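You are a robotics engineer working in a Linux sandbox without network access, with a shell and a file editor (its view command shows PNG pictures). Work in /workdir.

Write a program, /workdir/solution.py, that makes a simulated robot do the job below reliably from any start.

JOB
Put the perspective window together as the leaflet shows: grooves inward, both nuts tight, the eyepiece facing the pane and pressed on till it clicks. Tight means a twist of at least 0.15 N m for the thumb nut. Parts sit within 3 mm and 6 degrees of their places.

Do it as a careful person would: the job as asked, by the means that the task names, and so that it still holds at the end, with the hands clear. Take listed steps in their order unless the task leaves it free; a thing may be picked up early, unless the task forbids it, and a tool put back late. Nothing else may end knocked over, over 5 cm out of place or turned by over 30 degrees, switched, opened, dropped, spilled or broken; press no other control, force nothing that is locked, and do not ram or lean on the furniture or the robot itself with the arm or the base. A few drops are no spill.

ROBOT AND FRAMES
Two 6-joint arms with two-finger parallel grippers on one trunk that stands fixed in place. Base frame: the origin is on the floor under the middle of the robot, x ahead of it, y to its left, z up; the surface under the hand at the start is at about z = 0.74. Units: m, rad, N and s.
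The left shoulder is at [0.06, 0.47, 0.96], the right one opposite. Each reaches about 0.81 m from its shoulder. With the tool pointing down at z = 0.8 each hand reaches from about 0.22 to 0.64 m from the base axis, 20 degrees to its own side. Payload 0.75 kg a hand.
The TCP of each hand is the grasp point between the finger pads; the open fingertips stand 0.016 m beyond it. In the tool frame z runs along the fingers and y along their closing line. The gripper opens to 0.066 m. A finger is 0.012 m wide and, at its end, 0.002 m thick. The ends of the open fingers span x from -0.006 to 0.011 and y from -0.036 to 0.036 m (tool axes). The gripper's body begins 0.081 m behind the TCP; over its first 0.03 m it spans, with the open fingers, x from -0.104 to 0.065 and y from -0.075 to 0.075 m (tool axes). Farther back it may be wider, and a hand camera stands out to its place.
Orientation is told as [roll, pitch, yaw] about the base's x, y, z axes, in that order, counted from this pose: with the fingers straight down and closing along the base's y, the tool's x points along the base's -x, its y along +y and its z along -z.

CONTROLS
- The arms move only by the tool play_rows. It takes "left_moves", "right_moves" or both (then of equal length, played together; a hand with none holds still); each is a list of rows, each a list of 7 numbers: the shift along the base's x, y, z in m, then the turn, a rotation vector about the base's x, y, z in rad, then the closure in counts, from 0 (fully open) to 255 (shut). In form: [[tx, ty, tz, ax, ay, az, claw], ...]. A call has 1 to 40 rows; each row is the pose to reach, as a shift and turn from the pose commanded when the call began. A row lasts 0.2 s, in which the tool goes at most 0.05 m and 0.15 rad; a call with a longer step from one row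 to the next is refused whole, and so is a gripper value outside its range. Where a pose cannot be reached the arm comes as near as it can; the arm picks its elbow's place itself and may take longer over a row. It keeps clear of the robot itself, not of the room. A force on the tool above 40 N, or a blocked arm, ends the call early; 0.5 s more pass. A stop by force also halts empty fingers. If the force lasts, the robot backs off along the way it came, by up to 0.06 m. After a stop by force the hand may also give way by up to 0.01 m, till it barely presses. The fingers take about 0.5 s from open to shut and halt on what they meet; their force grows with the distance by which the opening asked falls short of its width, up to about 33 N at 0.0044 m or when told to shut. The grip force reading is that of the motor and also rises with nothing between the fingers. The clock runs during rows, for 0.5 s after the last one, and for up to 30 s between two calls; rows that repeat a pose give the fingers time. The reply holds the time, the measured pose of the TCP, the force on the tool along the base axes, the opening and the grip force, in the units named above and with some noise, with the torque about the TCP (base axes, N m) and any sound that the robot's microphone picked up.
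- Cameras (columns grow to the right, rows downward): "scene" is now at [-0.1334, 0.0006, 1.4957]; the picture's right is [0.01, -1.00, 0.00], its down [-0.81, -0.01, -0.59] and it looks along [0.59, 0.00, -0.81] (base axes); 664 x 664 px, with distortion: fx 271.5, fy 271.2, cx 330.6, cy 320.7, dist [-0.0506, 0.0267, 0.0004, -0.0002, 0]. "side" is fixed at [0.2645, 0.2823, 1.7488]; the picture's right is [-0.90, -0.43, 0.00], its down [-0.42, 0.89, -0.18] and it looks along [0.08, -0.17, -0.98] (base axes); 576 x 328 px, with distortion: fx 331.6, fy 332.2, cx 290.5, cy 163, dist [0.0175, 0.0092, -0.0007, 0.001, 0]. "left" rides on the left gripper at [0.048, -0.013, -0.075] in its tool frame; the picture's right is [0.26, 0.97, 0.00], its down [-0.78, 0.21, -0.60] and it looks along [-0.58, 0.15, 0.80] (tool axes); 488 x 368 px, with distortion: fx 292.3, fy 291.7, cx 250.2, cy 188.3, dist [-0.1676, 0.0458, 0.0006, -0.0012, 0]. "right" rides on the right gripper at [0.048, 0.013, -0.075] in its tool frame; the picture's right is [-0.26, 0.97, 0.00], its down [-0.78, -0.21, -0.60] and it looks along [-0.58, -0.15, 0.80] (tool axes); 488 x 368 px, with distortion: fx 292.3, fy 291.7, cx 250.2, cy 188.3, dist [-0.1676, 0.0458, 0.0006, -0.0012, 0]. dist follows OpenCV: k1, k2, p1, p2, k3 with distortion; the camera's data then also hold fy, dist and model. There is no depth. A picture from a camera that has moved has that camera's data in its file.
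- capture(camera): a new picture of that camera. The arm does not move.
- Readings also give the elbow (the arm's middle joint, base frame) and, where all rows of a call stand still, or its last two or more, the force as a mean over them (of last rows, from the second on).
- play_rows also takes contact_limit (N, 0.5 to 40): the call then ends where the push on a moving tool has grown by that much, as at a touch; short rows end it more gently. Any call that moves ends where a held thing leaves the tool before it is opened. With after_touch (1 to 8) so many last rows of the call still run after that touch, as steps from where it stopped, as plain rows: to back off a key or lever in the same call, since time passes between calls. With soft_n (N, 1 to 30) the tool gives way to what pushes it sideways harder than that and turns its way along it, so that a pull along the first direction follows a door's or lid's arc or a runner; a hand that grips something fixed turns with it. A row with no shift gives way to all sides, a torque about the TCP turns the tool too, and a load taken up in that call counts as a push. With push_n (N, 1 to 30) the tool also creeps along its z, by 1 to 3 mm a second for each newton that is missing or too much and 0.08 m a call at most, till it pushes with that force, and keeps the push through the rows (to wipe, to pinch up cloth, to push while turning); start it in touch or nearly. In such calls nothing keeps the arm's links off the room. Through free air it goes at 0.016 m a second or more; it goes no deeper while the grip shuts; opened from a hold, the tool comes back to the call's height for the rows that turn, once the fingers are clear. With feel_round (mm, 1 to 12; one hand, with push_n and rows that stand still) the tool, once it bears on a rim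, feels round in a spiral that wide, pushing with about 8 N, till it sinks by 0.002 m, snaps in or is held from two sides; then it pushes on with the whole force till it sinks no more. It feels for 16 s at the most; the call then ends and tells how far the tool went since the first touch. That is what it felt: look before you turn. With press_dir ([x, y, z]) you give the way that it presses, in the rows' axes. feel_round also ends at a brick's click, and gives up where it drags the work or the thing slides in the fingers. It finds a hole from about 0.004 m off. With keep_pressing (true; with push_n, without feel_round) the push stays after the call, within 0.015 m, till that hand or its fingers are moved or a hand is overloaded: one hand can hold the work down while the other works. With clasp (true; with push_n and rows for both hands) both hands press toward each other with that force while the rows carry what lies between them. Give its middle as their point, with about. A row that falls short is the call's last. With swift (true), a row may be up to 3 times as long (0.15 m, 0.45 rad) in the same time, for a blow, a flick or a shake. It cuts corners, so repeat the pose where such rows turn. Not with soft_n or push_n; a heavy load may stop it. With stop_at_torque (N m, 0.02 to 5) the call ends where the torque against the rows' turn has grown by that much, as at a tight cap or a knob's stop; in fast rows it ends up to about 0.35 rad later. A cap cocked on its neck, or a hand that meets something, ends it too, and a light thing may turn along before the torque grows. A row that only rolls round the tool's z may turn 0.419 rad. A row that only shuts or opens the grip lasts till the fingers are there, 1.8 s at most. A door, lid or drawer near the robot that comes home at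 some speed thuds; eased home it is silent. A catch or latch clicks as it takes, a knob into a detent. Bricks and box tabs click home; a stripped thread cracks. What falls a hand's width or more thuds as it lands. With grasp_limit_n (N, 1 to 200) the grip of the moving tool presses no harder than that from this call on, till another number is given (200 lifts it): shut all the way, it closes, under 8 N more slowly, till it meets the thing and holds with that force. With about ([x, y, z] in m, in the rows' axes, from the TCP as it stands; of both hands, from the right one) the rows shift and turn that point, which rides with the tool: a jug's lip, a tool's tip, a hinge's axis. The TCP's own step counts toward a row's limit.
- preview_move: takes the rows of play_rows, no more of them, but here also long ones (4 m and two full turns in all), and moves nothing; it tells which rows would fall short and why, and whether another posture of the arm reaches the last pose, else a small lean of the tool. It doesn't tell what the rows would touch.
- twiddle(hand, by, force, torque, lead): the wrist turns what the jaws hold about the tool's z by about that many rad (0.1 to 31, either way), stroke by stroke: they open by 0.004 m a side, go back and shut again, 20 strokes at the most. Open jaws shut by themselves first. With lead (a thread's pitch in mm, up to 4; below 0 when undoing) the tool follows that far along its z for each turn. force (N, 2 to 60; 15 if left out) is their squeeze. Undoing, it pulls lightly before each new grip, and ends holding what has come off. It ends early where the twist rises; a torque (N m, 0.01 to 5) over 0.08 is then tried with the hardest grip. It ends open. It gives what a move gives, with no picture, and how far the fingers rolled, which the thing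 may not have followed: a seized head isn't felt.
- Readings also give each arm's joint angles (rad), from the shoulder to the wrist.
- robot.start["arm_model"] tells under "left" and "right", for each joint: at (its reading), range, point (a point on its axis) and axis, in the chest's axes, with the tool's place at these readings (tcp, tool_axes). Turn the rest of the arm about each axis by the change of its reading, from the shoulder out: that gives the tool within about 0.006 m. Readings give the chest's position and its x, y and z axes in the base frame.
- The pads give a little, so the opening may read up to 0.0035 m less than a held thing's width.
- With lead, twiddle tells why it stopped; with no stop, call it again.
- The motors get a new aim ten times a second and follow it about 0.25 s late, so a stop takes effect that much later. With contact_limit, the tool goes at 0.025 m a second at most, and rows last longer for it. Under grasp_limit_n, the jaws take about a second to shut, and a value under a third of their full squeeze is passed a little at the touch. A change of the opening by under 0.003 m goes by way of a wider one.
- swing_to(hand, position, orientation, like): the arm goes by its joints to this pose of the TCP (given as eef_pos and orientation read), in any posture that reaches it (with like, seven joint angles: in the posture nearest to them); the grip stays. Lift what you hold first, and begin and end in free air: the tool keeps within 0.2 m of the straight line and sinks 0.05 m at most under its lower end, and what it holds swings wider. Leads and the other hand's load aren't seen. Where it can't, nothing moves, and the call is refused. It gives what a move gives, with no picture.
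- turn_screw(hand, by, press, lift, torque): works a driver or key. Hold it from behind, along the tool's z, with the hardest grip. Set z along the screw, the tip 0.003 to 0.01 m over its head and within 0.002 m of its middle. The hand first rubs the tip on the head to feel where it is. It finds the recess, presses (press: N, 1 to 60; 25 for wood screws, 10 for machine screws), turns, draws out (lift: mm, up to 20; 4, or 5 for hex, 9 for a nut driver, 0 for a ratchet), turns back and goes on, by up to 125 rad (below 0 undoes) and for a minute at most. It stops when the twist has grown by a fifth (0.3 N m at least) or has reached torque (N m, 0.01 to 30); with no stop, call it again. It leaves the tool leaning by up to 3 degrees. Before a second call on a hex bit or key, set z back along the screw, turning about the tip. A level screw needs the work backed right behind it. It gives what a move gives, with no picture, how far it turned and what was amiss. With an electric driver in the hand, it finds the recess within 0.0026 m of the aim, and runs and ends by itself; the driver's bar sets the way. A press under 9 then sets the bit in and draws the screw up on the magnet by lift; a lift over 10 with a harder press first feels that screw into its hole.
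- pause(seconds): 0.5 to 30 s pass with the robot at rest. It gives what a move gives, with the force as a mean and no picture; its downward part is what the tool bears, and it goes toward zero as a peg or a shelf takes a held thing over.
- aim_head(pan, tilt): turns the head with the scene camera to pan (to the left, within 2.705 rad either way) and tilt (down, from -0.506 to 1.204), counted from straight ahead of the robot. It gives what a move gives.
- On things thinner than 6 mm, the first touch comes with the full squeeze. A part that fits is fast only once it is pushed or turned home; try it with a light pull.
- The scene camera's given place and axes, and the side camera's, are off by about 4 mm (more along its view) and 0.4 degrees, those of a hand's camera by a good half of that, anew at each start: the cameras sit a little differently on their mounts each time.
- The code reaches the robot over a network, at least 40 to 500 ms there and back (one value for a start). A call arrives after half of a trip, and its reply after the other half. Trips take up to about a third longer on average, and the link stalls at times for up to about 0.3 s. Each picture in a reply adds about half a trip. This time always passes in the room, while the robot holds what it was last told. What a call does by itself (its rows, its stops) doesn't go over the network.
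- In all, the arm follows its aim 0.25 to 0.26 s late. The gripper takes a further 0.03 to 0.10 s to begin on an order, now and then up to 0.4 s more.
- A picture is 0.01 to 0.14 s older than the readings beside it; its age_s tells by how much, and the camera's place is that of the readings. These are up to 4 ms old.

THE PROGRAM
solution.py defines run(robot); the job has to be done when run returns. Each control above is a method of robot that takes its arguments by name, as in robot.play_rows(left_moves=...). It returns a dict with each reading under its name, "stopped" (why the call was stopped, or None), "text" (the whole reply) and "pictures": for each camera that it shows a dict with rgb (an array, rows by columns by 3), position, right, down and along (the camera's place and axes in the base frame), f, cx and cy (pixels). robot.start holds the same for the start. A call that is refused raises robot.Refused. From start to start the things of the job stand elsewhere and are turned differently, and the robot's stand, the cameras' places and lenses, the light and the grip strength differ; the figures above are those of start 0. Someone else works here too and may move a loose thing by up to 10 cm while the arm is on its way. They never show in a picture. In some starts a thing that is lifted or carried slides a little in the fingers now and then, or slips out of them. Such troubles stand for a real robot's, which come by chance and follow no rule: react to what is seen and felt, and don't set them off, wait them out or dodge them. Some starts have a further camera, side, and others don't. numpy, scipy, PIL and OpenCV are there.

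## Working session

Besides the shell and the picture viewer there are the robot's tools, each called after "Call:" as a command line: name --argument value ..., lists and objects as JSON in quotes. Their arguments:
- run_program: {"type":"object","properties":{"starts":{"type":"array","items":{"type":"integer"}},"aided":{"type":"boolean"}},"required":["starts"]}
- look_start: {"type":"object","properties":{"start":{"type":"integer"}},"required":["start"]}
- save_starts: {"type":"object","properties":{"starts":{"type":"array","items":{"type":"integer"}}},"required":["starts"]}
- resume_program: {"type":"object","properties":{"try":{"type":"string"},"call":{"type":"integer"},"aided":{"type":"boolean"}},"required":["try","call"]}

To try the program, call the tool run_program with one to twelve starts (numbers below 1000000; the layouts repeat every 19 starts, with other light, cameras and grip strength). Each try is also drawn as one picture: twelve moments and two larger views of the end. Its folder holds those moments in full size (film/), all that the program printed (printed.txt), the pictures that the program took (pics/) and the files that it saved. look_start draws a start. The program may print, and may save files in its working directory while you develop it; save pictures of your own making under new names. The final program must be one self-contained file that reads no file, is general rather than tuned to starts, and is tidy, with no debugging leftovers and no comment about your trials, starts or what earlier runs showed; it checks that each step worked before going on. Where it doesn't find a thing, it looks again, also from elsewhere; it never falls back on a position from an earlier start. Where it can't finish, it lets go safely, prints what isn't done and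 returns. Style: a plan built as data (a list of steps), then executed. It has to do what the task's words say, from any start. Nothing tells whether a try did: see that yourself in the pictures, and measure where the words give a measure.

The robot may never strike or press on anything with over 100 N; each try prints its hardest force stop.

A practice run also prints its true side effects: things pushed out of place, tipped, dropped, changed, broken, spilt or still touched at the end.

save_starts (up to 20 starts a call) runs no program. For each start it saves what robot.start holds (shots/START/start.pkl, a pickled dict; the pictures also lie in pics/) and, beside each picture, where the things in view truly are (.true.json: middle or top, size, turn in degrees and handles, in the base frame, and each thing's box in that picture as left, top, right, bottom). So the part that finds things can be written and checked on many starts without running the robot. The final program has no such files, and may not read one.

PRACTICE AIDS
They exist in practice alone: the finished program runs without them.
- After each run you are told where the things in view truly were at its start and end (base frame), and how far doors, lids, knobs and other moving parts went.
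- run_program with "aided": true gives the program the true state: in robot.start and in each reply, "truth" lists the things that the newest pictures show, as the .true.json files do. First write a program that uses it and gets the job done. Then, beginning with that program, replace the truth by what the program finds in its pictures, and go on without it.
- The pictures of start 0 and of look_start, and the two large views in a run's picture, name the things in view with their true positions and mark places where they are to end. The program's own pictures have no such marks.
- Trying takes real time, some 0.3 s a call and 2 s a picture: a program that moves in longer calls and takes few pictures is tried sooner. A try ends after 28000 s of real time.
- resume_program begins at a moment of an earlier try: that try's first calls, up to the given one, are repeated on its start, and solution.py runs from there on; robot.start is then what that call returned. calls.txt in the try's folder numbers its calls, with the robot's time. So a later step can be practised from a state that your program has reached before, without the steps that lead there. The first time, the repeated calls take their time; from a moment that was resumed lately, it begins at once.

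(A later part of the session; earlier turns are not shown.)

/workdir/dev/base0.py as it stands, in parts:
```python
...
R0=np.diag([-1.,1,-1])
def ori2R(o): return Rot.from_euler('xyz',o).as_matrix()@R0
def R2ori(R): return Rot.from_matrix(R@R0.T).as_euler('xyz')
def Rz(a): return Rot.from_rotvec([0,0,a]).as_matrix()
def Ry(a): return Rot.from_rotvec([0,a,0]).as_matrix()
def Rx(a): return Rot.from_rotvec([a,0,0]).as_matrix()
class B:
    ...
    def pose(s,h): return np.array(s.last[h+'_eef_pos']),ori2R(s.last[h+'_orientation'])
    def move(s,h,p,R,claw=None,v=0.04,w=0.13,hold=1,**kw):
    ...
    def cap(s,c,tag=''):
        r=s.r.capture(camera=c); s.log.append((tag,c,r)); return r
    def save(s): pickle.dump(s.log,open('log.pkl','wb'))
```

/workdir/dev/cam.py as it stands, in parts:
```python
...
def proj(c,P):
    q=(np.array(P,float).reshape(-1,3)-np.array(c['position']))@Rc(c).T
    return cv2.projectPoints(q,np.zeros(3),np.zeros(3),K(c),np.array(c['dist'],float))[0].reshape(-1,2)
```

```bash
cd /workdir; cat > dev/mont.py <<'EOF'
import sys,cv2,numpy as np
# mont.py out cols scale rot files...
out=sys.argv[1]; cols=int(sys.argv[2]); sc=float(sys.argv[3]); rot=int(sys.argv[4])
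ims=[]
for f in sys.argv[5:]:
    im=cv2.imread(f)
    if rot: im=im[::-1,::-1].copy()
    im=cv2.resize(im,None,fx=sc,fy=sc,interpolation=cv2.INTER_CUBIC if sc>1 else cv2.INTER_AREA)
    cv2.putText(im,f.split('/')[-1][:-4],(3,14),0,0.5,(0,255,255),1); ims.append(im)
H=max(i.shape[0] for i in ims);W=max(i.shape[1] for i in ims)
rows=(len(ims)+cols-1)//cols
M=np.zeros((H*rows,W*cols,3),np.uint8)
for k,i in enumerate(ims): M[k//cols*H:k//cols*H+i.shape[0],k%cols*W:k%cols*W+i.shape[1]]=i
cv2.imwrite(out,M)
EOF
ls runs/003_start0/pics/*.png; cat dev/base0.py > solution.py; cat >> solution.py <<'EOF'
def run(robot):
    b=B(robot)
    b.move('right',[0.30,-0.45,1.05],R0)
    R=Rz(-0.45)@Ry(-1.0)@R0
    b.move('left',(0.6,0.3,1.0),R)
    for p in [(0.76,0.24,0.99),(0.745,0.14,0.99),(0.725,0.07,0.99),(0.70,0.0,0.99),(0.70,0.01,0.90),(0.72,0.07,0.90),(0.73,0.15,0.90),(0.73,0.25,0.90),(0.67,0.21,0.84),(0.66,0.03,0.84)]:
        rows=[[*(np.array(p)-b.cmd['left'][0]),0,0,0,0]]
        print(robot.preview_move(left_moves=[[float(x) for x in rows[0]]])['text'][:300])
        b.move('left',p,R); b.cap('left')
    b.move('left',[0.45,0.30,1.05],R)
    b.save()
EOF
```

```text
runs/003_start0/pics/000_left.png
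runs/003_start0/pics/000_right.png
runs/003_start0/pics/000_scene.png
runs/003_start0/pics/000_side.png
runs/003_start0/pics/004_left.png
runs/003_start0/pics/006_left.png
runs/003_start0/pics/008_left.png
runs/003_start0/pics/011_left.png
runs/003_start0/pics/013_left.png
runs/003_start0/pics/015_left.png
runs/003_start0/pics/018_left.png
runs/003_start0/pics/020_left.png
runs/003_start0/pics/022_left.png
runs/003_start0/pics/025_left.png
```

Call:
run_program --starts '[0]' --aided true

```text
start 0: the program ran to its end; ended at 37 s after 33 calls; force stops 0; side effects: none; picture: runs/004_start0/film.png
truly, at the start (base frame, m): window base middle [0.512, 0.025, 0.751], turned 81.0 degrees; grooved upright middle [0.352, 0.388, 0.825], turned -166.0 degrees; grooved upright middle [0.365, 0.334, 0.825], turned -166.0 degrees; grid pane middle [0.422, -0.218, 0.805], turned -86.0 degrees; top rail middle [0.308, -0.163, 0.759], turned -106.0 degrees; sight post middle [0.377, 0.026, 0.769], turned 35.0 degrees; thumb nut middle [0.3, 0.059, 0.747], turned -164.0 degrees; thumb nut middle [0.539, 0.322, 0.747], turned -161.0 degrees; eyepiece middle [0.508, -0.125, 0.76], turned 60.0 degrees; rail rest middle [0.308, -0.163, 0.747], turned -106.0 degrees; pane holder middle [0.422, -0.218, 0.753], turned -86.0 degrees; upright holder middle [0.365, 0.334, 0.751], turned -76.0 degrees
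truly, at the end (base frame, m): window base middle [0.512, 0.025, 0.751], turned 81.0 degrees; grooved upright middle [0.352, 0.388, 0.825], turned -166.0 degrees; grooved upright middle [0.365, 0.334, 0.825], turned -166.0 degrees; grid pane middle [0.422, -0.218, 0.805], turned -86.0 degrees; top rail middle [0.308, -0.163, 0.759], turned -106.0 degrees; sight post middle [0.377, 0.026, 0.769], turned 35.0 degrees; thumb nut middle [0.3, 0.059, 0.747], turned -164.0 degrees; thumb nut middle [0.539, 0.322, 0.747], turned -161.0 degrees; eyepiece middle [0.508, -0.125, 0.76], turned 60.0 degrees; upright holder middle [0.365, 0.334, 0.751], turned -76.0 degrees; pane holder middle [0.422, -0.218, 0.753], turned -86.0 degrees; rail rest middle [0.308, -0.163, 0.747], turned -106.0 degrees
move right [ 0.3  -0.45  1.05] err [1.8 0.  5.9] [ 0.8 -0.1 -0.1] F [5.8, 2.1, 1.6] None []
move left [0.6 0.3 1. ] err [-2.5 -2.1 -0.5] [-0.7  0.6 -1.2] F [-3.7, 0.7, 2.3] None []
every row is in reach
move left [0.76 0.24 0.99] err [ -1.2   4.1 -10.5] [-0.2  1.3 -0.5] F [-20.4, 4.9, -1.7] None []
every row is in reach
move left [0.745 0.14  0.99 ] err [  0.1   6.3 -11.4] [ 0.1  1.  -0.9] F [-6.7, 3.3, 0.8] None []
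left hand would fall short: row 1 (row 1: the arm is stretched; short by 0.061 m and 0.0 rad; no clear posture reaches the last pose from here)
move left [0.725 0.07  0.99 ] err [ 16.9  68.2 -11.3] [ 0.2  0.8 -0.6] F [1.3, 0.0, 1.0] None []
left hand would fall short: row 1 (row 1: the arm is stretched; short by 0.059 m and 0.0 rad; no clear posture reaches the last pose from here)
move left [0.7  0.   0.99] err [ 35.4 125.  -12.5] [ 0.2  0.9 -0.6] F [1.1, 0.0, 0.1] None []
every row is in reach
move left [0.7  0.01 0.9 ] err [ 29.9 121.7  -7. ] [-0.1  0.8 -0.8] F [-4.4, 1.5, 2.9] None []
every row is in reach
move left [0.72 0.07 0.9 ] err [ 30.3 122.  -25.3] [ 0.2  1.9 -0.8] F [21.1, -7.8, -3.4] None []
every row is in reach
move left [0.73 0.15 0.9 ] err [ 30.7 119.2 -22.1] [-0.2  1.7 -0.9] F [17.8, -2.9, -3.8] None []
every row is in reach
move left [0.73 0.25 0.9 ] err [ 32.1 125.2 -23.9] [-0.6  1.9 -0.5] F [17.5, -0.6, -5.2] None []
every row is in reach
move left [0.67 0.21 0.84] err [ 30.4 126.6 -18.6] [-0.5  1.6 -0.5] F [11.6, -1.0, -7.1] None []
every row is in reach
move left [0.66 0.03 0.84] err [ 29.2 128.8 -10.3] [-1.  -0.2 -1.2] F [-6.5, 1.8, 8.5] None []
move left [0.45 0.3  1.05] err [ 35.5 121.9  -2.6] [-0.7  0.4 -1. ] F [8.3, 0.3, -0.6] None []
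```

```bash
cd /workdir; ls runs/004_start0/pics/*_left.png | tail -10 | xargs python3 dev/mont.py /tmp/m.png 4 0.6 1
```

```text
(no output)
```

View /tmp/m.png

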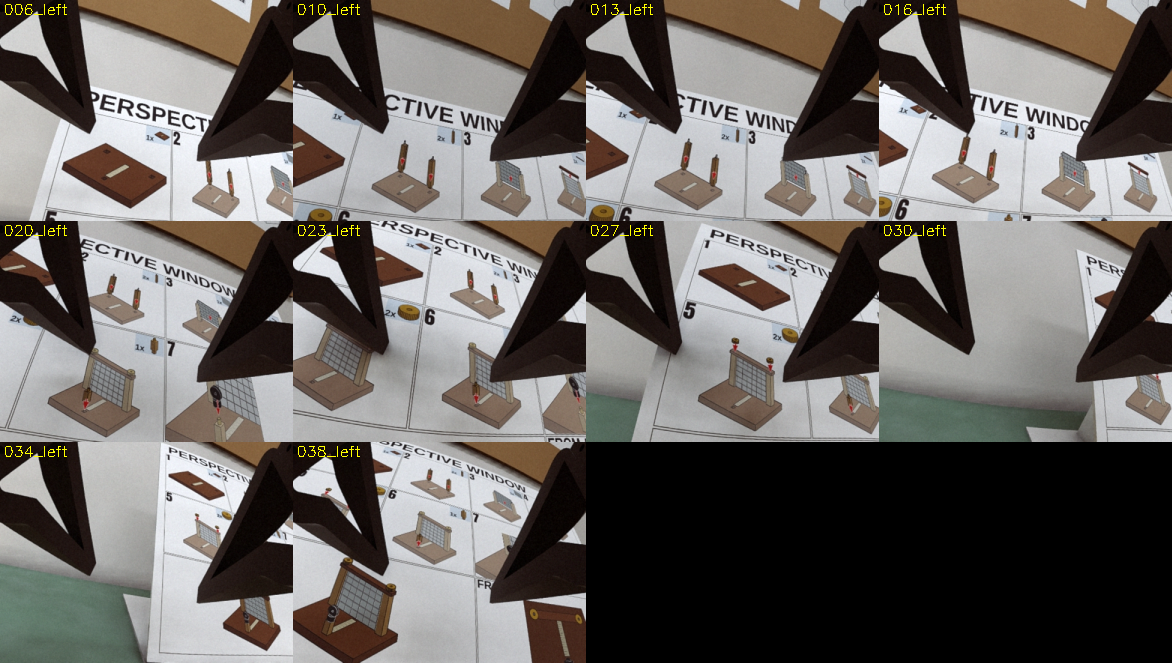

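```bash
cd /workdir; cat > dev/kin.py <<'EOF'
L1,L2,L3=0.30594,0.300,0.1997
SH={'left':np.array([0.06,0.47,0.96]),'right':np.array([0.06,-0.47,0.96])}
A1=np.arctan2(0.06,0.3)
def ik(h,p,R):
    """-> q(6) for elbow-up, q6>0 posture, stretch"""
    sg=-1 if h=='left' else 1
    w=np.array(p)-R[:,2]*L3-SH[h]
    a=np.arctan2(w[1],w[0]); r=np.hypot(w[0],w[1]); d=np.hypot(r,w[2])
    c=np.clip((d*d-L1*L1-L2*L2)/(2*L1*L2),-1,1); bend=np.arccos(c)
    e1=np.arctan2(w[2],r)+np.arctan2(L2*np.sin(bend),L1+L2*c)
    e2=e1-bend
    F=Rz(a)@Ry(-e2)
    M=F.T@R
    z=M[:,2]
    q5=np.arccos(np.clip(z[0],-1,1)); q4=np.arctan2(z[1],-z[2])
    N=(Rx(q4)@Ry(q5)).T@M   # z along x
    q6=np.arctan2(N[2,1],N[1,1])
    return np.array([sg*a,np.pi/2-e1-A1,bend+A1,sg*q4,q5,sg*q6]),d
def fk(h,q):
    sg=-1 if h=='left' else 1
    W=Rz(sg*q[0]); e1=np.pi/2-q[1]-A1; e2=e1-(q[2]-A1)
    el=SH[h]+W@Ry(-e1)[:,0]*L1; F=W@Ry(-e2); w=el+F[:,0]*L2
    R=F@Rx(sg*q[3])@Ry(q[4])@Rx(sg*q[5])@np.array([[0,0,1],[0,1,0],[-1,0,0.]])
    return w+R[:,2]*L3,R
CAMP={'left':np.array([0.048,-0.013,-0.075]),'right':np.array([0.048,0.013,-0.075])}
EOF
cat dev/base0.py dev/kin.py > /tmp/t.py; cat >> /tmp/t.py <<'EOF'
np.set_printoptions(precision=4,suppress=True)
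L=pickle.load(open('shots/0/start.pkl','rb'))
for i in (0,1,5):
  L=pickle.load(open(f'shots/{i}/start.pkl','rb'))
  for h in SH:
    p,R=np.array(L[h+'_eef_pos']),ori2R(L[h+'_orientation'])
    q=np.delete(L[h+'_joint angles'],2)
    print(ik(h,p,R)[0]-q, fk(h,q)[0]-p, Rot.from_matrix(fk(h,q)[1]@R.T).as_rotvec())
    c=L['pictures'][h]
    print((c['position']-p)@R, (np.array([c['right'],c['down'],c['along']])@R).ravel(),c['f'],c['fy'],c['cx'],c['cy'],c['dist'])
EOF
python3 /tmp/t.py
```

```text
[-0.0011 -0.0024  0.0022  0.0009 -0.0014 -0.0011] [ 0.0001 -0.0004 -0.0003] [0.0017 0.0007 0.0001]
[ 0.0469 -0.0133 -0.0745] [ 0.2569  0.9664  0.0004 -0.7751  0.2063 -0.5971 -0.5772  0.1531  0.8022] 292.3 291.7 250.2 188.3 [-0.1676  0.0458  0.0006 -0.0012  0.    ]
[ 0.0003 -0.0008  0.0032 -0.0012 -0.0018  0.0022] [0.0001 0.0003 0.0006] [0.0012 0.0006 0.002 ]
[ 0.0472  0.013  -0.075 ] [-0.2559  0.9667  0.001  -0.7756 -0.2048 -0.5971 -0.577  -0.1535  0.8021] 292.3 291.7 250.2 188.3 [-0.1676  0.0458  0.0006 -0.0012  0.    ]
[ 0.0008 -0.0007  0.0028 -0.0006 -0.0012  0.0009] [ 0.0003 -0.0002  0.0006] [-0.0012  0.0001 -0.0002]
[ 0.0472 -0.0134 -0.0747] [ 0.2572  0.9663  0.0004 -0.775   0.2065 -0.5972 -0.5772  0.1533  0.8021] 292.3 291.7 250.2 188.3 [-0.1676  0.0458  0.0006 -0.0012  0.    ]
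[ 0.0015 -0.0012  0.0021 -0.0013 -0.0016  0.0024] [ 0.0004 -0.0001  0.0001] [0.0003 0.0014 0.0009]
[ 0.0469  0.0124 -0.0749] [-0.2548  0.967  -0.0001 -0.7763 -0.2045 -0.5964 -0.5767 -0.1518  0.8027] 292.3 291.7 250.2 188.3 [-0.1676  0.0458  0.0006 -0.0012  0.    ]
[-0.0004 -0.0014  0.0013 -0.0006 -0.0006  0.0017] [ 0.0002 -0.0003 -0.0002] [-0.0004  0.0009 -0.0019]
[ 0.0483 -0.0125 -0.0747] [ 0.2555  0.9668 -0.0013 -0.7757  0.2043 -0.5971 -0.577   0.1536  0.8021] 292.3 291.7 250.2 188.3 [-0.1676  0.0458  0.0006 -0.0012  0.    ]
[-0.0003 -0.0016  0.0024 -0.0002 -0.0005  0.0016] [ 0.      0.0004 -0.0001] [0.0004 0.     0.0019]
[ 0.0482  0.0123 -0.0746] [-0.256   0.9666 -0.0016 -0.7748 -0.2062 -0.5977 -0.5781 -0.1518  0.8018] 292.3 291.7 250.2 188.3 [-0.1676  0.0458  0.0006 -0.0012  0.    ]
```

```bash
cd /workdir; cat >> dev/kin.py <<'EOF'
CAMR={'left':np.array([[0.256,0.9667,0],[-0.7755,0.2055,-0.5971],[-0.5772,0.153,0.8021]]),'right':np.array([[-0.256,0.9667,0],[-0.7755,-0.2055,-0.5971],[-0.5772,-0.153,0.8021]])}
def okq(h,p,R):
    q,d=ik(h,p,R)
    return d<0.595 and -1.8<q[1]<1.2 and q[2]<3.05 and abs(q[3])<3 and q[4]<2.15 and abs(q[5])<3
def lookpose(h,T,d,R,v=-0.15):
    dirn=R@(CAMR[h].T@np.array([0,v,1.])); dirn/=np.linalg.norm(dirn)
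    return np.array(T)-dirn*d-R@CAMP[h]
def look(b,h,T,d,yaw,pitch,tag,v=-0.15):
    R=Rz(yaw)@Ry(-pitch)@R0; p=lookpose(h,T,d,R,v)
    if not okq(h,p,R): print('unreachable',tag,ik(h,p,R)); return
    b.move(h,p,R); b.cap(h,tag)
EOF
cat dev/base0.py dev/kin.py > solution.py; cat >> solution.py <<'EOF'
def run(robot):
    b=B(robot)
    b.move('left',[0.30,0.45,1.08],R0)
    b.move('right',[0.45,-0.2,1.0],Rz(0.5)@Ry(-0.6)@R0)
    look(b,'right',(0.77,0.02,0.88),0.17,0.6,1.0,'leaf7')
    look(b,'right',(0.72,0.0,0.79),0.18,0.6,0.6,'leafabove')
    look(b,'right',(0.512,0.025,0.76),0.26,0.6,-0.2,'base')
    look(b,'right',(0.46,-0.04,0.76),0.14,0.6,0.0,'basehole')
    look(b,'right',(0.55,0.02,0.76),0.14,0.8,0.4,'basehole2')
    b.move('right',[0.45,-0.1,0.95],R0)
    look(b,'right',(0.508,-0.125,0.76),0.125,0.5,0.0,'eye')
    look(b,'right',(0.508,-0.125,0.76),0.125,1.2,0.1,'eye')
    look(b,'right',(0.508,-0.125,0.76),0.125,-0.3,-0.2,'eye')
    b.move('right',[0.42,-0.1,0.95],R0)
    look(b,'right',(0.377,0.026,0.775),0.125,1.0,0.4,'post')
    look(b,'right',(0.30,0.059,0.75),0.125,1.0,0.2,'nut')
    b.move('right',[0.33,-0.1,0.95],R0)
    look(b,'right',(0.308,-0.163,0.76),0.18,-0.28,0.0,'rail')
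    look(b,'right',(0.422,-0.218,0.81),0.2,0.0,0.1,'pane')
    b.move('right',[0.30,-0.3,1.0],R0)
    b.move('left',[0.28,0.45,1.0],R0)
    look(b,'left',(0.36,0.36,0.86),0.17,0,0.0,'up')
    look(b,'left',(0.36,0.36,0.83),0.20,-0.7,0.3,'up')
    b.move('left',[0.28,0.45,1.0],R0)
    b.save()
EOF
```

```text
(no output)
```

Call:
run_program --starts '[0]' --aided true

```text
start 0: the program ran to its end; ended at 49 s after 30 calls; force stops 0; side effects: none; picture: runs/005_start0/film.png
truly, at the start (base frame, m): window base middle [0.512, 0.025, 0.751], turned 81.0 degrees; grooved upright middle [0.352, 0.388, 0.825], turned -166.0 degrees; grooved upright middle [0.365, 0.334, 0.825], turned -166.0 degrees; grid pane middle [0.422, -0.218, 0.805], turned -86.0 degrees; top rail middle [0.308, -0.163, 0.759], turned -106.0 degrees; sight post middle [0.377, 0.026, 0.769], turned 35.0 degrees; thumb nut middle [0.3, 0.059, 0.747], turned -164.0 degrees; thumb nut middle [0.539, 0.322, 0.747], turned -161.0 degrees; eyepiece middle [0.508, -0.125, 0.76], turned 60.0 degrees; rail rest middle [0.308, -0.163, 0.747], turned -106.0 degrees; pane holder middle [0.422, -0.218, 0.753], turned -86.0 degrees; upright holder middle [0.365, 0.334, 0.751], turned -76.0 degrees
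truly, at the end (base frame, m): window base middle [0.512, 0.025, 0.751], turned 81.0 degrees; grooved upright middle [0.352, 0.388, 0.825], turned -166.0 degrees; grooved upright middle [0.365, 0.334, 0.825], turned -166.0 degrees; grid pane middle [0.422, -0.218, 0.805], turned -86.0 degrees; top rail middle [0.308, -0.163, 0.759], turned -106.0 degrees; sight post middle [0.377, 0.026, 0.769], turned 35.0 degrees; thumb nut middle [0.3, 0.059, 0.747], turned -164.0 degrees; thumb nut middle [0.539, 0.322, 0.747], turned -161.0 degrees; eyepiece middle [0.508, -0.125, 0.76], turned 60.0 degrees; upright holder middle [0.365, 0.334, 0.751], turned -76.0 degrees; pane holder middle [0.422, -0.218, 0.753], turned -86.0 degrees; rail rest middle [0.308, -0.163, 0.747], turned -106.0 degrees
move left [0.3  0.45 1.08] err [ 1.7 -1.1  3.3] [-0.5 -0.1  0.1] F [6.2, -1.1, 4.6] None []
move right [ 0.45 -0.2   1.  ] err [-1.2  0.9 -4.2] [0.  1.1 0.7] F [7.1, 7.2, 0.4] None []
unreachable leaf7 (array([ 0.61796156,  1.30277106,  0.19739556, -0.02525384,  0.64165228,
        0.029938  ]), np.float64(0.6172910516407834))
unreachable leafabove (array([ 0.63855676,  1.30170251,  0.19739556, -0.02519676,  1.04297917,
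        0.04451962]), np.float64(0.624034190639248))
unreachable base (array([0.85688446, 1.13967185, 0.19739556, 0.05547695, 1.99754749,
       0.27496223]), np.float64(0.6948461537034908))
move right [ 0.4447 -0.0457  0.8085] err [-1.7 -5.8 -0.2] [ 0.2  0.9 -0.1] F [-10.4, -11.6, 1.9] None []
move right [ 0.5239 -0.0013  0.7985] err [-5.5 -4.2 -3.1] [-0.   1.6  0.5] F [-12.4, -11.4, 2.0] None []
move right [ 0.45 -0.1   0.95] err [ -4.8  -0.6 -15.2] [-1.   1.3  0.8] F [0.7, 2.4, -3.9] None []
move right [ 0.4991 -0.1275  0.7952] err [-3.8 -2.   2.5] [ 0.6  0.6 -0.3] F [-4.1, -2.6, 2.8] None []
move right [ 0.5015 -0.1358  0.7942] err [ -7.4  -2.9 -12.4] [-0.4  2.7  0.3] F [11.8, 9.0, -4.5] None []
move right [ 0.5069 -0.1225  0.7963] err [-6.2 -1.4 -0.3] [ 0.  -0.4  0.6] F [-12.9, -8.1, 2.0] None []
move right [ 0.42 -0.1   0.95] err [ 0.5 -1.5 -8.8] [-0.3  0.6 -0.4] F [10.1, 10.4, 0.0] None []
move right [0.3634 0.0086 0.804 ] err [ 0.3 -3.1  4.5] [0.5 0.8 0.1] F [1.6, 1.1, 3.3] None []
move right [0.2897 0.0468 0.7827] err [-2.7 -6.4  0.1] [0.1 0.9 0.4] F [-3.8, -10.9, 2.1] None []
move right [ 0.33 -0.1   0.95] err [-2.3 -1.7 -6.4] [-0.9  0.4  0.3] F [3.0, 5.1, -2.8] None []
move right [ 0.2777 -0.1452  0.8437] err [ 0.2 -4.3 -0.3] [-0.4 -0.1  0.2] F [4.9, 5.5, -3.3] None []
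move right [ 0.3689 -0.2068  0.9066] err [-5.6 -3.2 -6. ] [-0.2  0.8 -0. ] F [-1.0, 1.9, -5.3] None []
move right [ 0.3 -0.3  1. ] err [-0.9  0.5  3.9] [ 0.2 -0.1  0. ] F [4.7, 5.1, 0.7] None []
move left [0.28 0.45 1.  ] err [0.2 1.  4.9] [-0.7 -0.2  0.3] F [6.3, 1.0, 1.8] None []
move left [0.3305 0.3525 0.9349] err [-5.1  4.1  1.5] [-0.3  0.2  0.3] F [-6.3, 4.6, -1.2] None []
move left [0.2984 0.3973 0.9141] err [-0.7 -1.   4.1] [-1.1  0.6 -0.4] F [6.7, -3.2, 0.8] None []
move left [0.28 0.45 1.  ] err [-4.1 -0.9  1.2] [-0.6  0.1 -0.5] F [-4.4, -0.6, -3.6] None []
```

```bash
cd /workdir; ls runs/005_start0/pics/*.png | grep -v /000_ | head -6| xargs python3 dev/mont.py /tmp/m.png 3 1 1;  ls runs/005_start0/pics/*.png | grep -v /000_ | tail -n +7| xargs python3 dev/mont.py /tmp/m2.png 3 1 1
```

```text
(no output)
```

View /tmp/m.png

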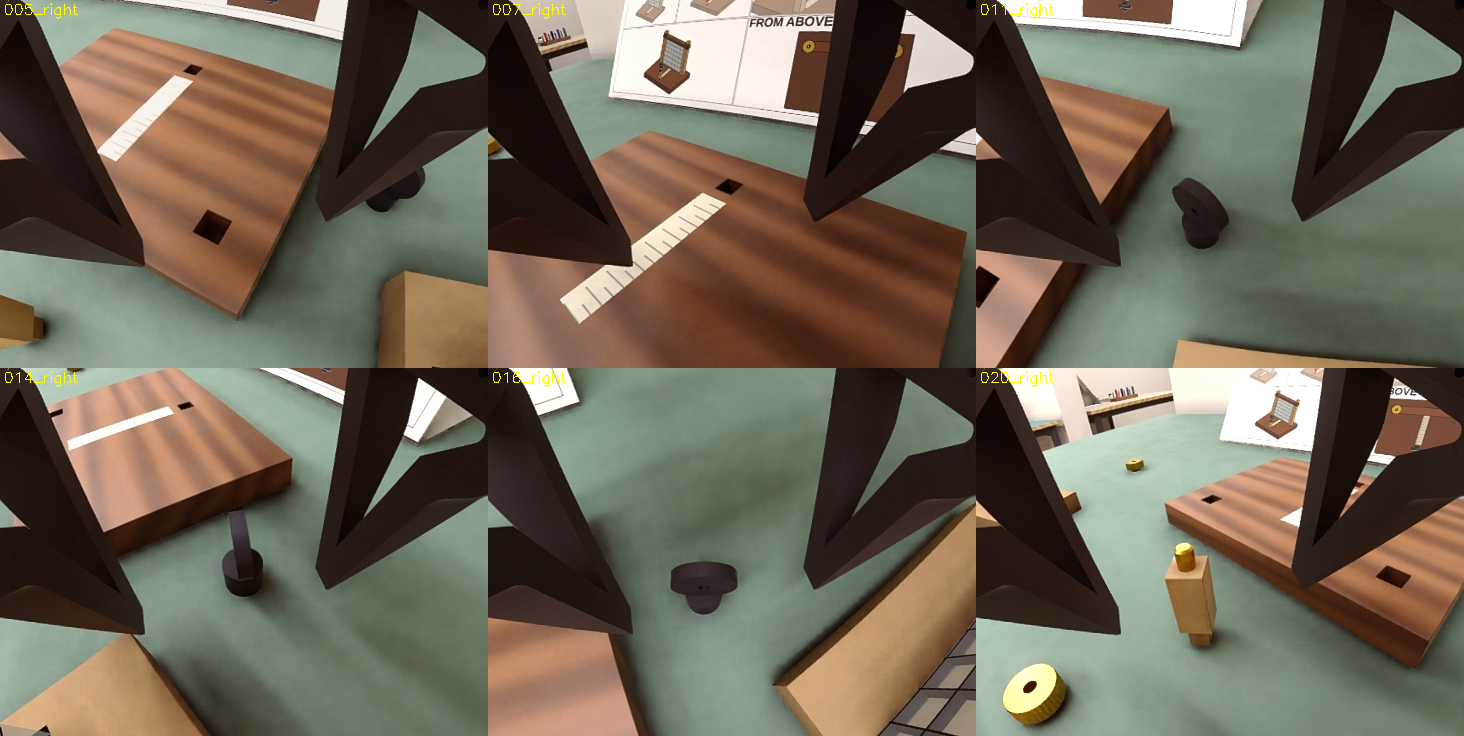

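View /tmp/m2.png

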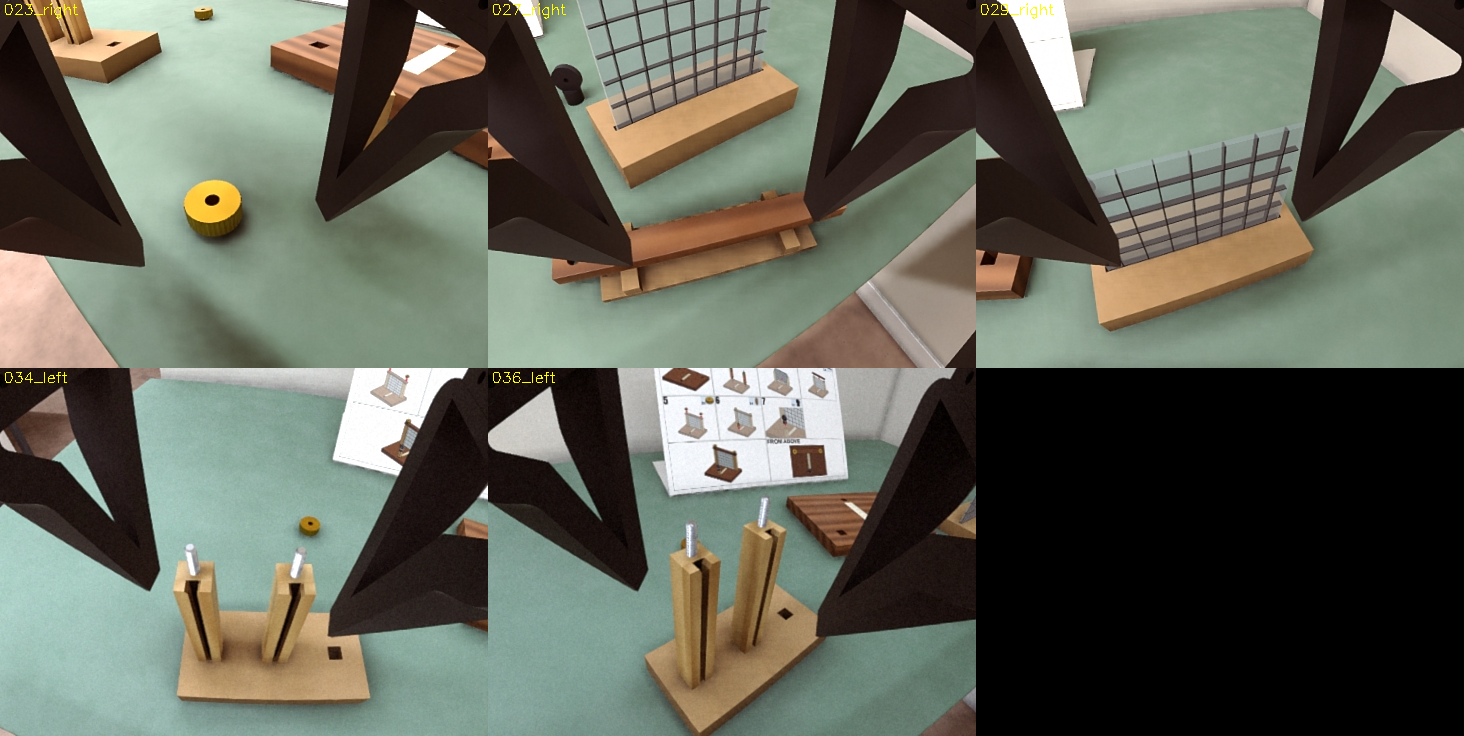

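```bash
cd /workdir; python3 -c "
import pickle,cv2,numpy as np,sys
sys.path.insert(0,'dev');from cam import *
ims=[]
for i in range(1,19):
    c=pickle.load(open(f'shots/{i}/start.pkl','rb'))['pictures']['scene']
    X,Y=np.meshgrid(np.linspace(0.9,0.1,220),np.linspace(0.7,-0.7,385),indexing='ij')
    uv=proj(c,np.c_[X.ravel(),Y.ravel(),np.full(X.size,.74)]).reshape(220,385,2).astype(np.float32)
    im=cv2.remap(c['rgb'][...,::-1],uv[...,0],uv[...,1],1); cv2.putText(im,str(i),(3,14),0,0.5,(0,255,255),1); ims.append(im)
ims+= [ims[0]*0]*2
cv2.imwrite('/tmp/m.png',np.vstack([np.hstack(ims[k:k+4]) for k in range(0,20,4)]))
"
```

```text
(no output)
```

View /tmp/m.png

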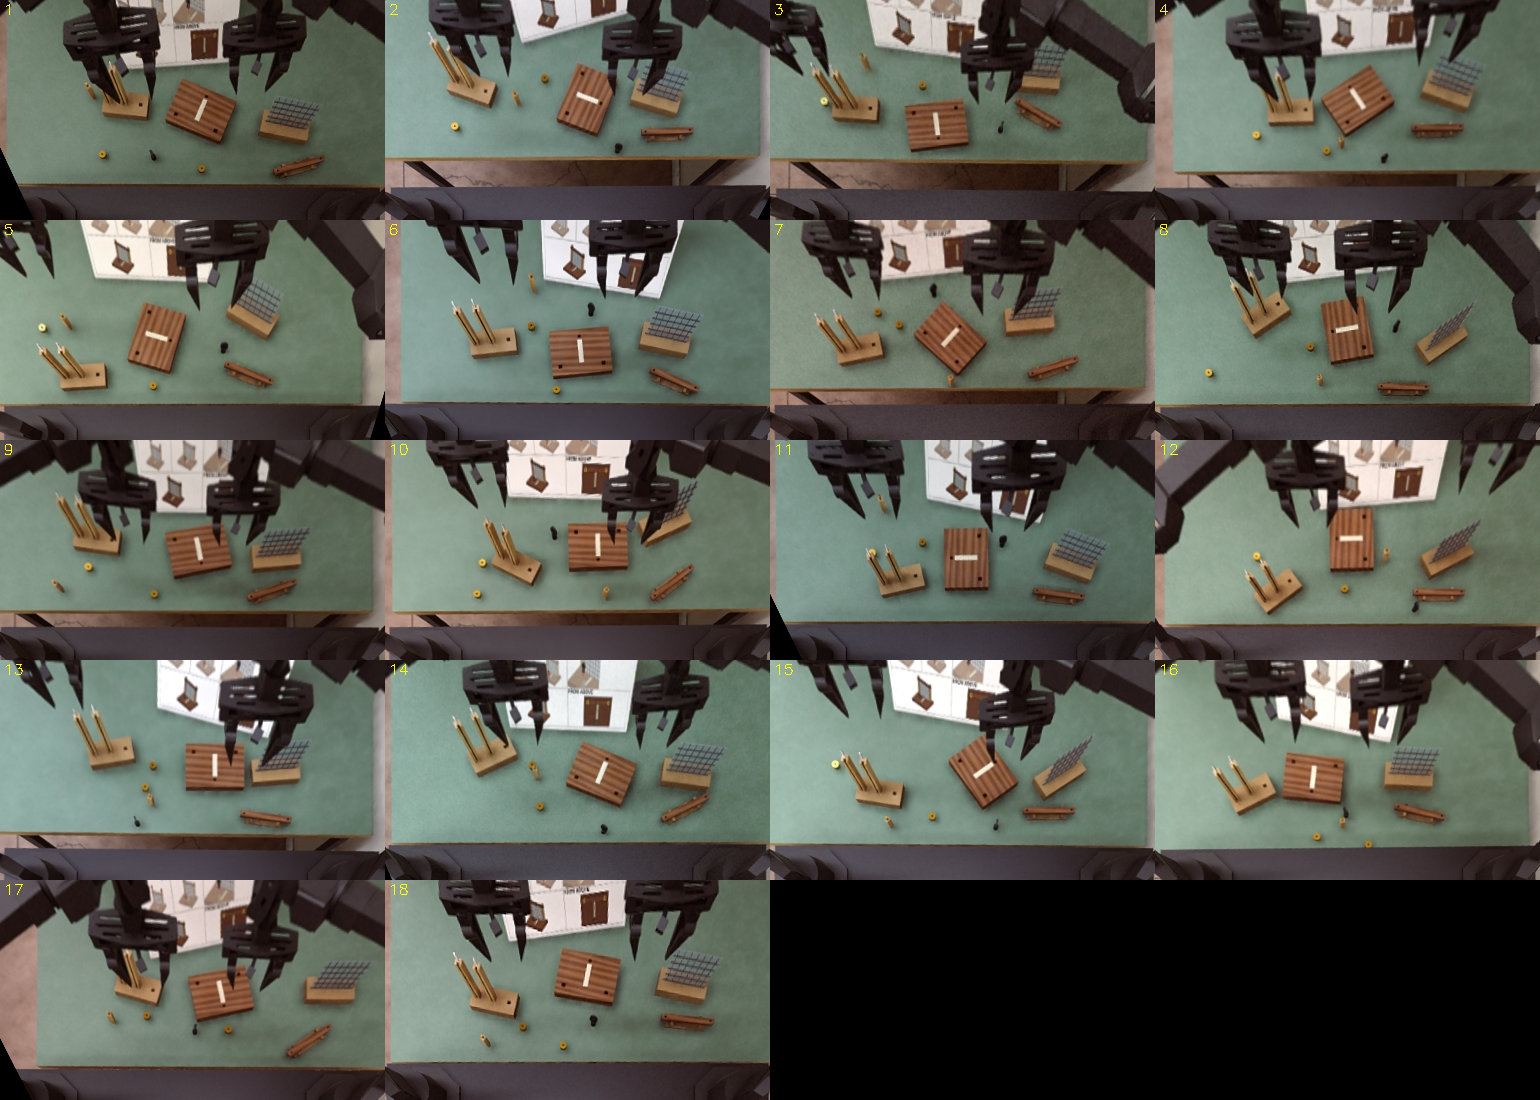

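```bash
cd /workdir; cat dev/base0.py dev/kin.py > solution.py; cat >> solution.py <<'EOF'
def rowsq(b,h,qs,claw=0,**kw):
    p0,Ra=b.cmd[h]; rows=[]
    for q in qs:
        p,R=fk(h,q); rows.append([float(x) for x in (*(p-p0),*Rot.from_matrix(R@Ra.T).as_rotvec(),claw)])
    b.last=b.r.play_rows(**{h+'_moves':rows},**kw); b.cmd[h]=(p,R)
    b.log.append((h,qs[-1],{k:v for k,v in b.last.items() if k!='text'}))
    return ik(h,*b.pose(h))[0]
def run(robot):
    np.set_printoptions(precision=1,suppress=True,linewidth=200)
    b=B(robot)
    b.move('right',[0.30,-0.45,1.05],R0)
    h='left'
    for P in ([0.42,0.10,0.95],[0.30,0.3,0.98]):
        R=Rz(-0.7)@R0
        b.last=robot.swing_to(hand=h,position=P,orientation=[float(x) for x in R2ori(R)]); b.cmd[h]=(np.array(P),R)
        q0=ik(h,P,R)[0]
        print('start',(ik(h,*b.pose(h))[0]-q0)*1000)
        print('pause',(ik(h,np.array((r:=robot.pause(seconds=5))['left_eef_pos']),ori2R(r['left_orientation']))[0]-q0)*1000)
        for a in (10,20,30,40,35,30,25,20,15,10,5,0,-10,-20,-10,0):
            q=rowsq(b,h,[q0+a/1000]*2); print(a,(q-q0)*1000,b.last['left_force'],b.last['left_torque'])
        for s in (1,-1,1,-1):
            rowsq(b,h,[q0+s*0.03]*2)
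            am=np.array([1,-.85,.7,-.55,.4,-.25,.1,0])*0.03*s
            q=rowsq(b,h,[q0+a for a in np.repeat(am,2 if P[0]>0.4 else 1)]); print('dith',(q-q0)*1000,(b.pose(h)[0]-P)*1000,b.last['t'])
    b.save()
EOF
```

```text
(no output)
```

Call:
run_program --starts '[0]' --aided true

```text
start 0: the program crashed; ended at 33 s after 21 calls; force stops 0; side effects: none; picture: runs/006_start0/film.png
truly, at the start (base frame, m): window base middle [0.512, 0.025, 0.751], turned 81.0 degrees; grooved upright middle [0.352, 0.388, 0.825], turned -166.0 degrees; grooved upright middle [0.365, 0.334, 0.825], turned -166.0 degrees; grid pane middle [0.422, -0.218, 0.805], turned -86.0 degrees; top rail middle [0.308, -0.163, 0.759], turned -106.0 degrees; sight post middle [0.377, 0.026, 0.769], turned 35.0 degrees; thumb nut middle [0.3, 0.059, 0.747], turned -164.0 degrees; thumb nut middle [0.539, 0.322, 0.747], turned -161.0 degrees; eyepiece middle [0.508, -0.125, 0.76], turned 60.0 degrees; rail rest middle [0.308, -0.163, 0.747], turned -106.0 degrees; pane holder middle [0.422, -0.218, 0.753], turned -86.0 degrees; upright holder middle [0.365, 0.334, 0.751], turned -76.0 degrees
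truly, at the end (base frame, m): window base middle [0.512, 0.025, 0.751], turned 81.0 degrees; grooved upright middle [0.352, 0.388, 0.825], turned -166.0 degrees; grooved upright middle [0.365, 0.334, 0.825], turned -166.0 degrees; grid pane middle [0.422, -0.218, 0.805], turned -86.0 degrees; top rail middle [0.308, -0.163, 0.759], turned -106.0 degrees; sight post middle [0.377, 0.026, 0.769], turned 35.0 degrees; thumb nut middle [0.3, 0.059, 0.747], turned -164.0 degrees; thumb nut middle [0.539, 0.322, 0.747], turned -161.0 degrees; eyepiece middle [0.508, -0.125, 0.76], turned 60.0 degrees; upright holder middle [0.365, 0.334, 0.751], turned -76.0 degrees; rail rest middle [0.308, -0.163, 0.747], turned -106.0 degrees; pane holder middle [0.422, -0.218, 0.753], turned -86.0 degrees; leaflet middle [0.786, 0.085, 0.873], turned -94.0 degrees
move right [ 0.3 -0.5  1.1] err [1.6 0.3 6.1] [ 0.8  0.1 -0.1] F [6.1, 2.2, 1.5] None []
start [-2.6  8.  18.6 -0.8  3.6  6.4]
pause [-2.9  9.6 15.3  2.7  0.9  2.9]
10 [ 5.1 17.8 16.4  6.8  9.4  9.5] [0.0, 0.8, 2.0] [-0.05, -0.1, -0.11]
20 [13.7 23.9 30.3 19.2 14.1 17.1] [2.1, -2.2, 3.0] [0.12, 0.04, -0.11]
30 [25.  35.  36.  26.7 24.4 29.8] [2.8, -1.1, 2.7] [0.03, 0.02, -0.08]
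40 [36.2 46.5 49.1 42.3 37.8 40. ] [-3.1, 4.2, 1.9] [0.03, -0.1, 0.07]
35 [36.7 47.4 49.6 34.4 31.5 38.7] [-1.2, 1.4, 0.5] [-0.03, 0.07, 0.0]
30 [36.3 49.7 46.  31.8 32.1 35.5] [-7.1, 7.2, -2.7] [-0.02, 0.06, 0.09]
25 [28.7 49.5 38.7 29.3 28.1 28.1] [-7.2, 6.5, -4.2] [-0.1, -0.04, 0.06]
20 [27.1 50.  34.6 20.8 23.6 25.1] [-2.5, 1.2, -3.8] [0.01, 0.07, 0.12]
15 [19.3 48.7 34.7 18.7 14.  17.4] [-2.2, 0.3, -4.6] [-0.11, -0.02, 0.1]
10 [15.9 43.2 32.8 11.6  8.2 12.6] [0.7, -1.6, -4.6] [-0.01, 0.09, 0.09]
5 [11.9 40.3 25.7  4.6  4.9  7.3] [0.0, -0.5, -4.1] [0.02, 0.12, 0.09]
0 [ 5.4 33.2 18.5  2.9 -2.7 -0. ] [0.1, -0.9, -4.6] [-0.1, -0.02, 0.07]
-10 [-2.2 24.   8.8 -8.9 -8.9 -6.4] [2.0, -3.4, -3.2] [0.01, 0.08, 0.01]
-20 [-16.4  13.3   1.2 -14.4 -18.3 -19.8] [-1.7, 0.8, -5.3] [-0.04, 0.05, 0.06]
-10 [-15.4  13.   -0.  -11.2 -14.1 -18.3] [8.9, -8.2, 2.1] [0.06, -0.01, -0.08]
0 [-5.4 13.8  1.9  1.5  0.2 -4.5] [0.4, 0.6, 1.0] [-0.05, -0.05, -0.07]
Traceback (most recent call last):
  File "solution.py", line 89, in run
    q=rowsq(b,h,[q0+a for a in np.repeat(am,2 if P[0]>0.4 else 1)]); print('dith',(q-q0)*1000,(b.pose(h)[0]-P)*1000,b.last['t'])
  File "solution.py", line 70, in rowsq
    b.last=b.r.play_rows(**{h+'_moves':rows},**kw); b.cmd[h]=(p,R)
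           ~~~~~~~~~~~~~^^^^^^^^^^^^^^^^^^^^^^^^^^
Refused: row 3 steps farther than a row can; nothing moved
```

```bash
cd /workdir; cat >> dev/kin.py <<'EOF'
def rowsq(b,h,qs,claw=0,**kw):
    p0,Ra=b.cmd[h]; rows=[]
    for q in qs:
        p,R=fk(h,q); rows.append([float(x) for x in (*(p-p0),*Rot.from_matrix(R@Ra.T).as_rotvec(),claw)])
    b.last=b.r.play_rows(**{h+'_moves':rows},**kw); b.cmd[h]=(p,R)
    b.log.append((h,qs[-1],{k:v for k,v in b.last.items() if k!='text'}))
    return np.delete(b.last[h+'_joint angles'],2)
EOF
cat dev/base0.py dev/kin.py > solution.py; cat >> solution.py <<'EOF'
def run(robot):
    np.set_printoptions(precision=1,suppress=True,linewidth=200)
    b=B(robot)
    b.move('right',[0.30,-0.45,1.05],R0)
    h='left'
    for P in ([0.42,0.10,0.95],[0.30,0.3,0.98]):
        R=Rz(-0.7)@R0
        b.last=robot.swing_to(hand=h,position=P,orientation=[float(x) for x in R2ori(R)]); b.cmd[h]=(np.array(P),R)
        q0=ik(h,P,R)[0]
        for i in range(4):
            r=robot.pause(seconds=2); print('pause',(np.delete(r['left_joint angles'],2)-q0)*1000,(np.array(r['left_eef_pos'])-P)*1000,r['left_orientation'],r['left_force'])
        A=np.array([10,22,15,6,6,6])/1000
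        for rep in (1,2):
          for s in (1,-1,1,-1):
            rowsq(b,h,[q0+s*0.03]*2)
            am=np.array([-1,.85,-.7,.55,-.4,.25,0])*s
            q=rowsq(b,h,[q0+a*A for a in np.repeat(am,rep)]); print('dith',(q-q0)*1000,(b.pose(h)[0]-P)*1000,b.last['t'])
        for a in range(0,30,2):
            q=rowsq(b,h,[q0+a/1000]); print(a,(q-q0)*1000,(b.pose(h)[0]-P)*1000)
    for i in range(3):
        c=b.cap('left')['pictures']['left']; print([repr(c[k].tolist()) for k in ('position','along')])
    b.save()
EOF
```

```text
(no output)
```

Call:
run_program --starts '[0]' --aided true

```text
start 0: the program crashed; ended at 18 s after 8 calls; force stops 0; side effects: none; picture: runs/007_start0/film.png
truly, at the start (base frame, m): window base middle [0.512, 0.025, 0.751], turned 81.0 degrees; grooved upright middle [0.352, 0.388, 0.825], turned -166.0 degrees; grooved upright middle [0.365, 0.334, 0.825], turned -166.0 degrees; grid pane middle [0.422, -0.218, 0.805], turned -86.0 degrees; top rail middle [0.308, -0.163, 0.759], turned -106.0 degrees; sight post middle [0.377, 0.026, 0.769], turned 35.0 degrees; thumb nut middle [0.3, 0.059, 0.747], turned -164.0 degrees; thumb nut middle [0.539, 0.322, 0.747], turned -161.0 degrees; eyepiece middle [0.508, -0.125, 0.76], turned 60.0 degrees; rail rest middle [0.308, -0.163, 0.747], turned -106.0 degrees; pane holder middle [0.422, -0.218, 0.753], turned -86.0 degrees; upright holder middle [0.365, 0.334, 0.751], turned -76.0 degrees
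truly, at the end (base frame, m): window base middle [0.512, 0.025, 0.751], turned 81.0 degrees; grooved upright middle [0.352, 0.388, 0.825], turned -166.0 degrees; grooved upright middle [0.365, 0.334, 0.825], turned -166.0 degrees; grid pane middle [0.422, -0.218, 0.805], turned -86.0 degrees; top rail middle [0.308, -0.163, 0.759], turned -106.0 degrees; sight post middle [0.377, 0.026, 0.769], turned 35.0 degrees; thumb nut middle [0.3, 0.059, 0.747], turned -164.0 degrees; thumb nut middle [0.539, 0.322, 0.747], turned -161.0 degrees; eyepiece middle [0.508, -0.125, 0.76], turned 60.0 degrees; upright holder middle [0.365, 0.334, 0.751], turned -76.0 degrees; rail rest middle [0.308, -0.163, 0.747], turned -106.0 degrees; pane holder middle [0.422, -0.218, 0.753], turned -86.0 degrees; leaflet middle [0.786, 0.085, 0.873], turned -94.0 degrees
move right [ 0.3 -0.5  1.1] err [1.1 0.1 5.9] [ 0.8  0.1 -0. ] F [6.1, 2.2, 1.5] None []
pause [-3.1 14.4  8.3 -2.   5.7  6.9] [ -1.1   4.1 -10. ] [0.004, 0.028, -0.688] [-8.1, 8.7, -1.6]
pause [-3.1 14.4  8.3 -2.   5.7  6.9] [-1.   3.7 -9.9] [0.004, 0.026, -0.69] [-7.9, 8.3, -2.2]
pause [-3.1 16.4  6.3 -2.   5.7  6.9] [-0.8  3.2 -9.7] [0.004, 0.026, -0.69] [-7.0, 7.3, -1.1]
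pause [-3.1 16.4  4.3 -2.   5.7  6.9] [-0.8  3.  -9.7] [0.004, 0.026, -0.69] [-5.4, 6.8, -1.3]
Traceback (most recent call last):
  File "solution.py", line 89, in run
    q=rowsq(b,h,[q0+a*A for a in np.repeat(am,rep)]); print('dith',(q-q0)*1000,(b.pose(h)[0]-P)*1000,b.last['t'])
  File "solution.py", line 70, in rowsq
    b.last=b.r.play_rows(**{h+'_moves':rows},**kw); b.cmd[h]=(p,R)
           ~~~~~~~~~~~~~^^^^^^^^^^^^^^^^^^^^^^^^^^
Refused: row 1 steps farther than a row can; nothing moved
```

```bash
cd /workdir; sed -i 's/q0+s\*0.03\]\*2/q0+s*0.01,q0+s*A*1.3,q0+s*A*1.3]/; s/np.array(\[-1,.85/np.array([0,-1,.85/; s/for i in range(4):/for i in range(1):/' solution.py; sed -i 's/np.array(\[10,22,15,6,6,6\])/np.array([8,20,12,4,4,4])/' solution.py
```

```text
(no output)
```

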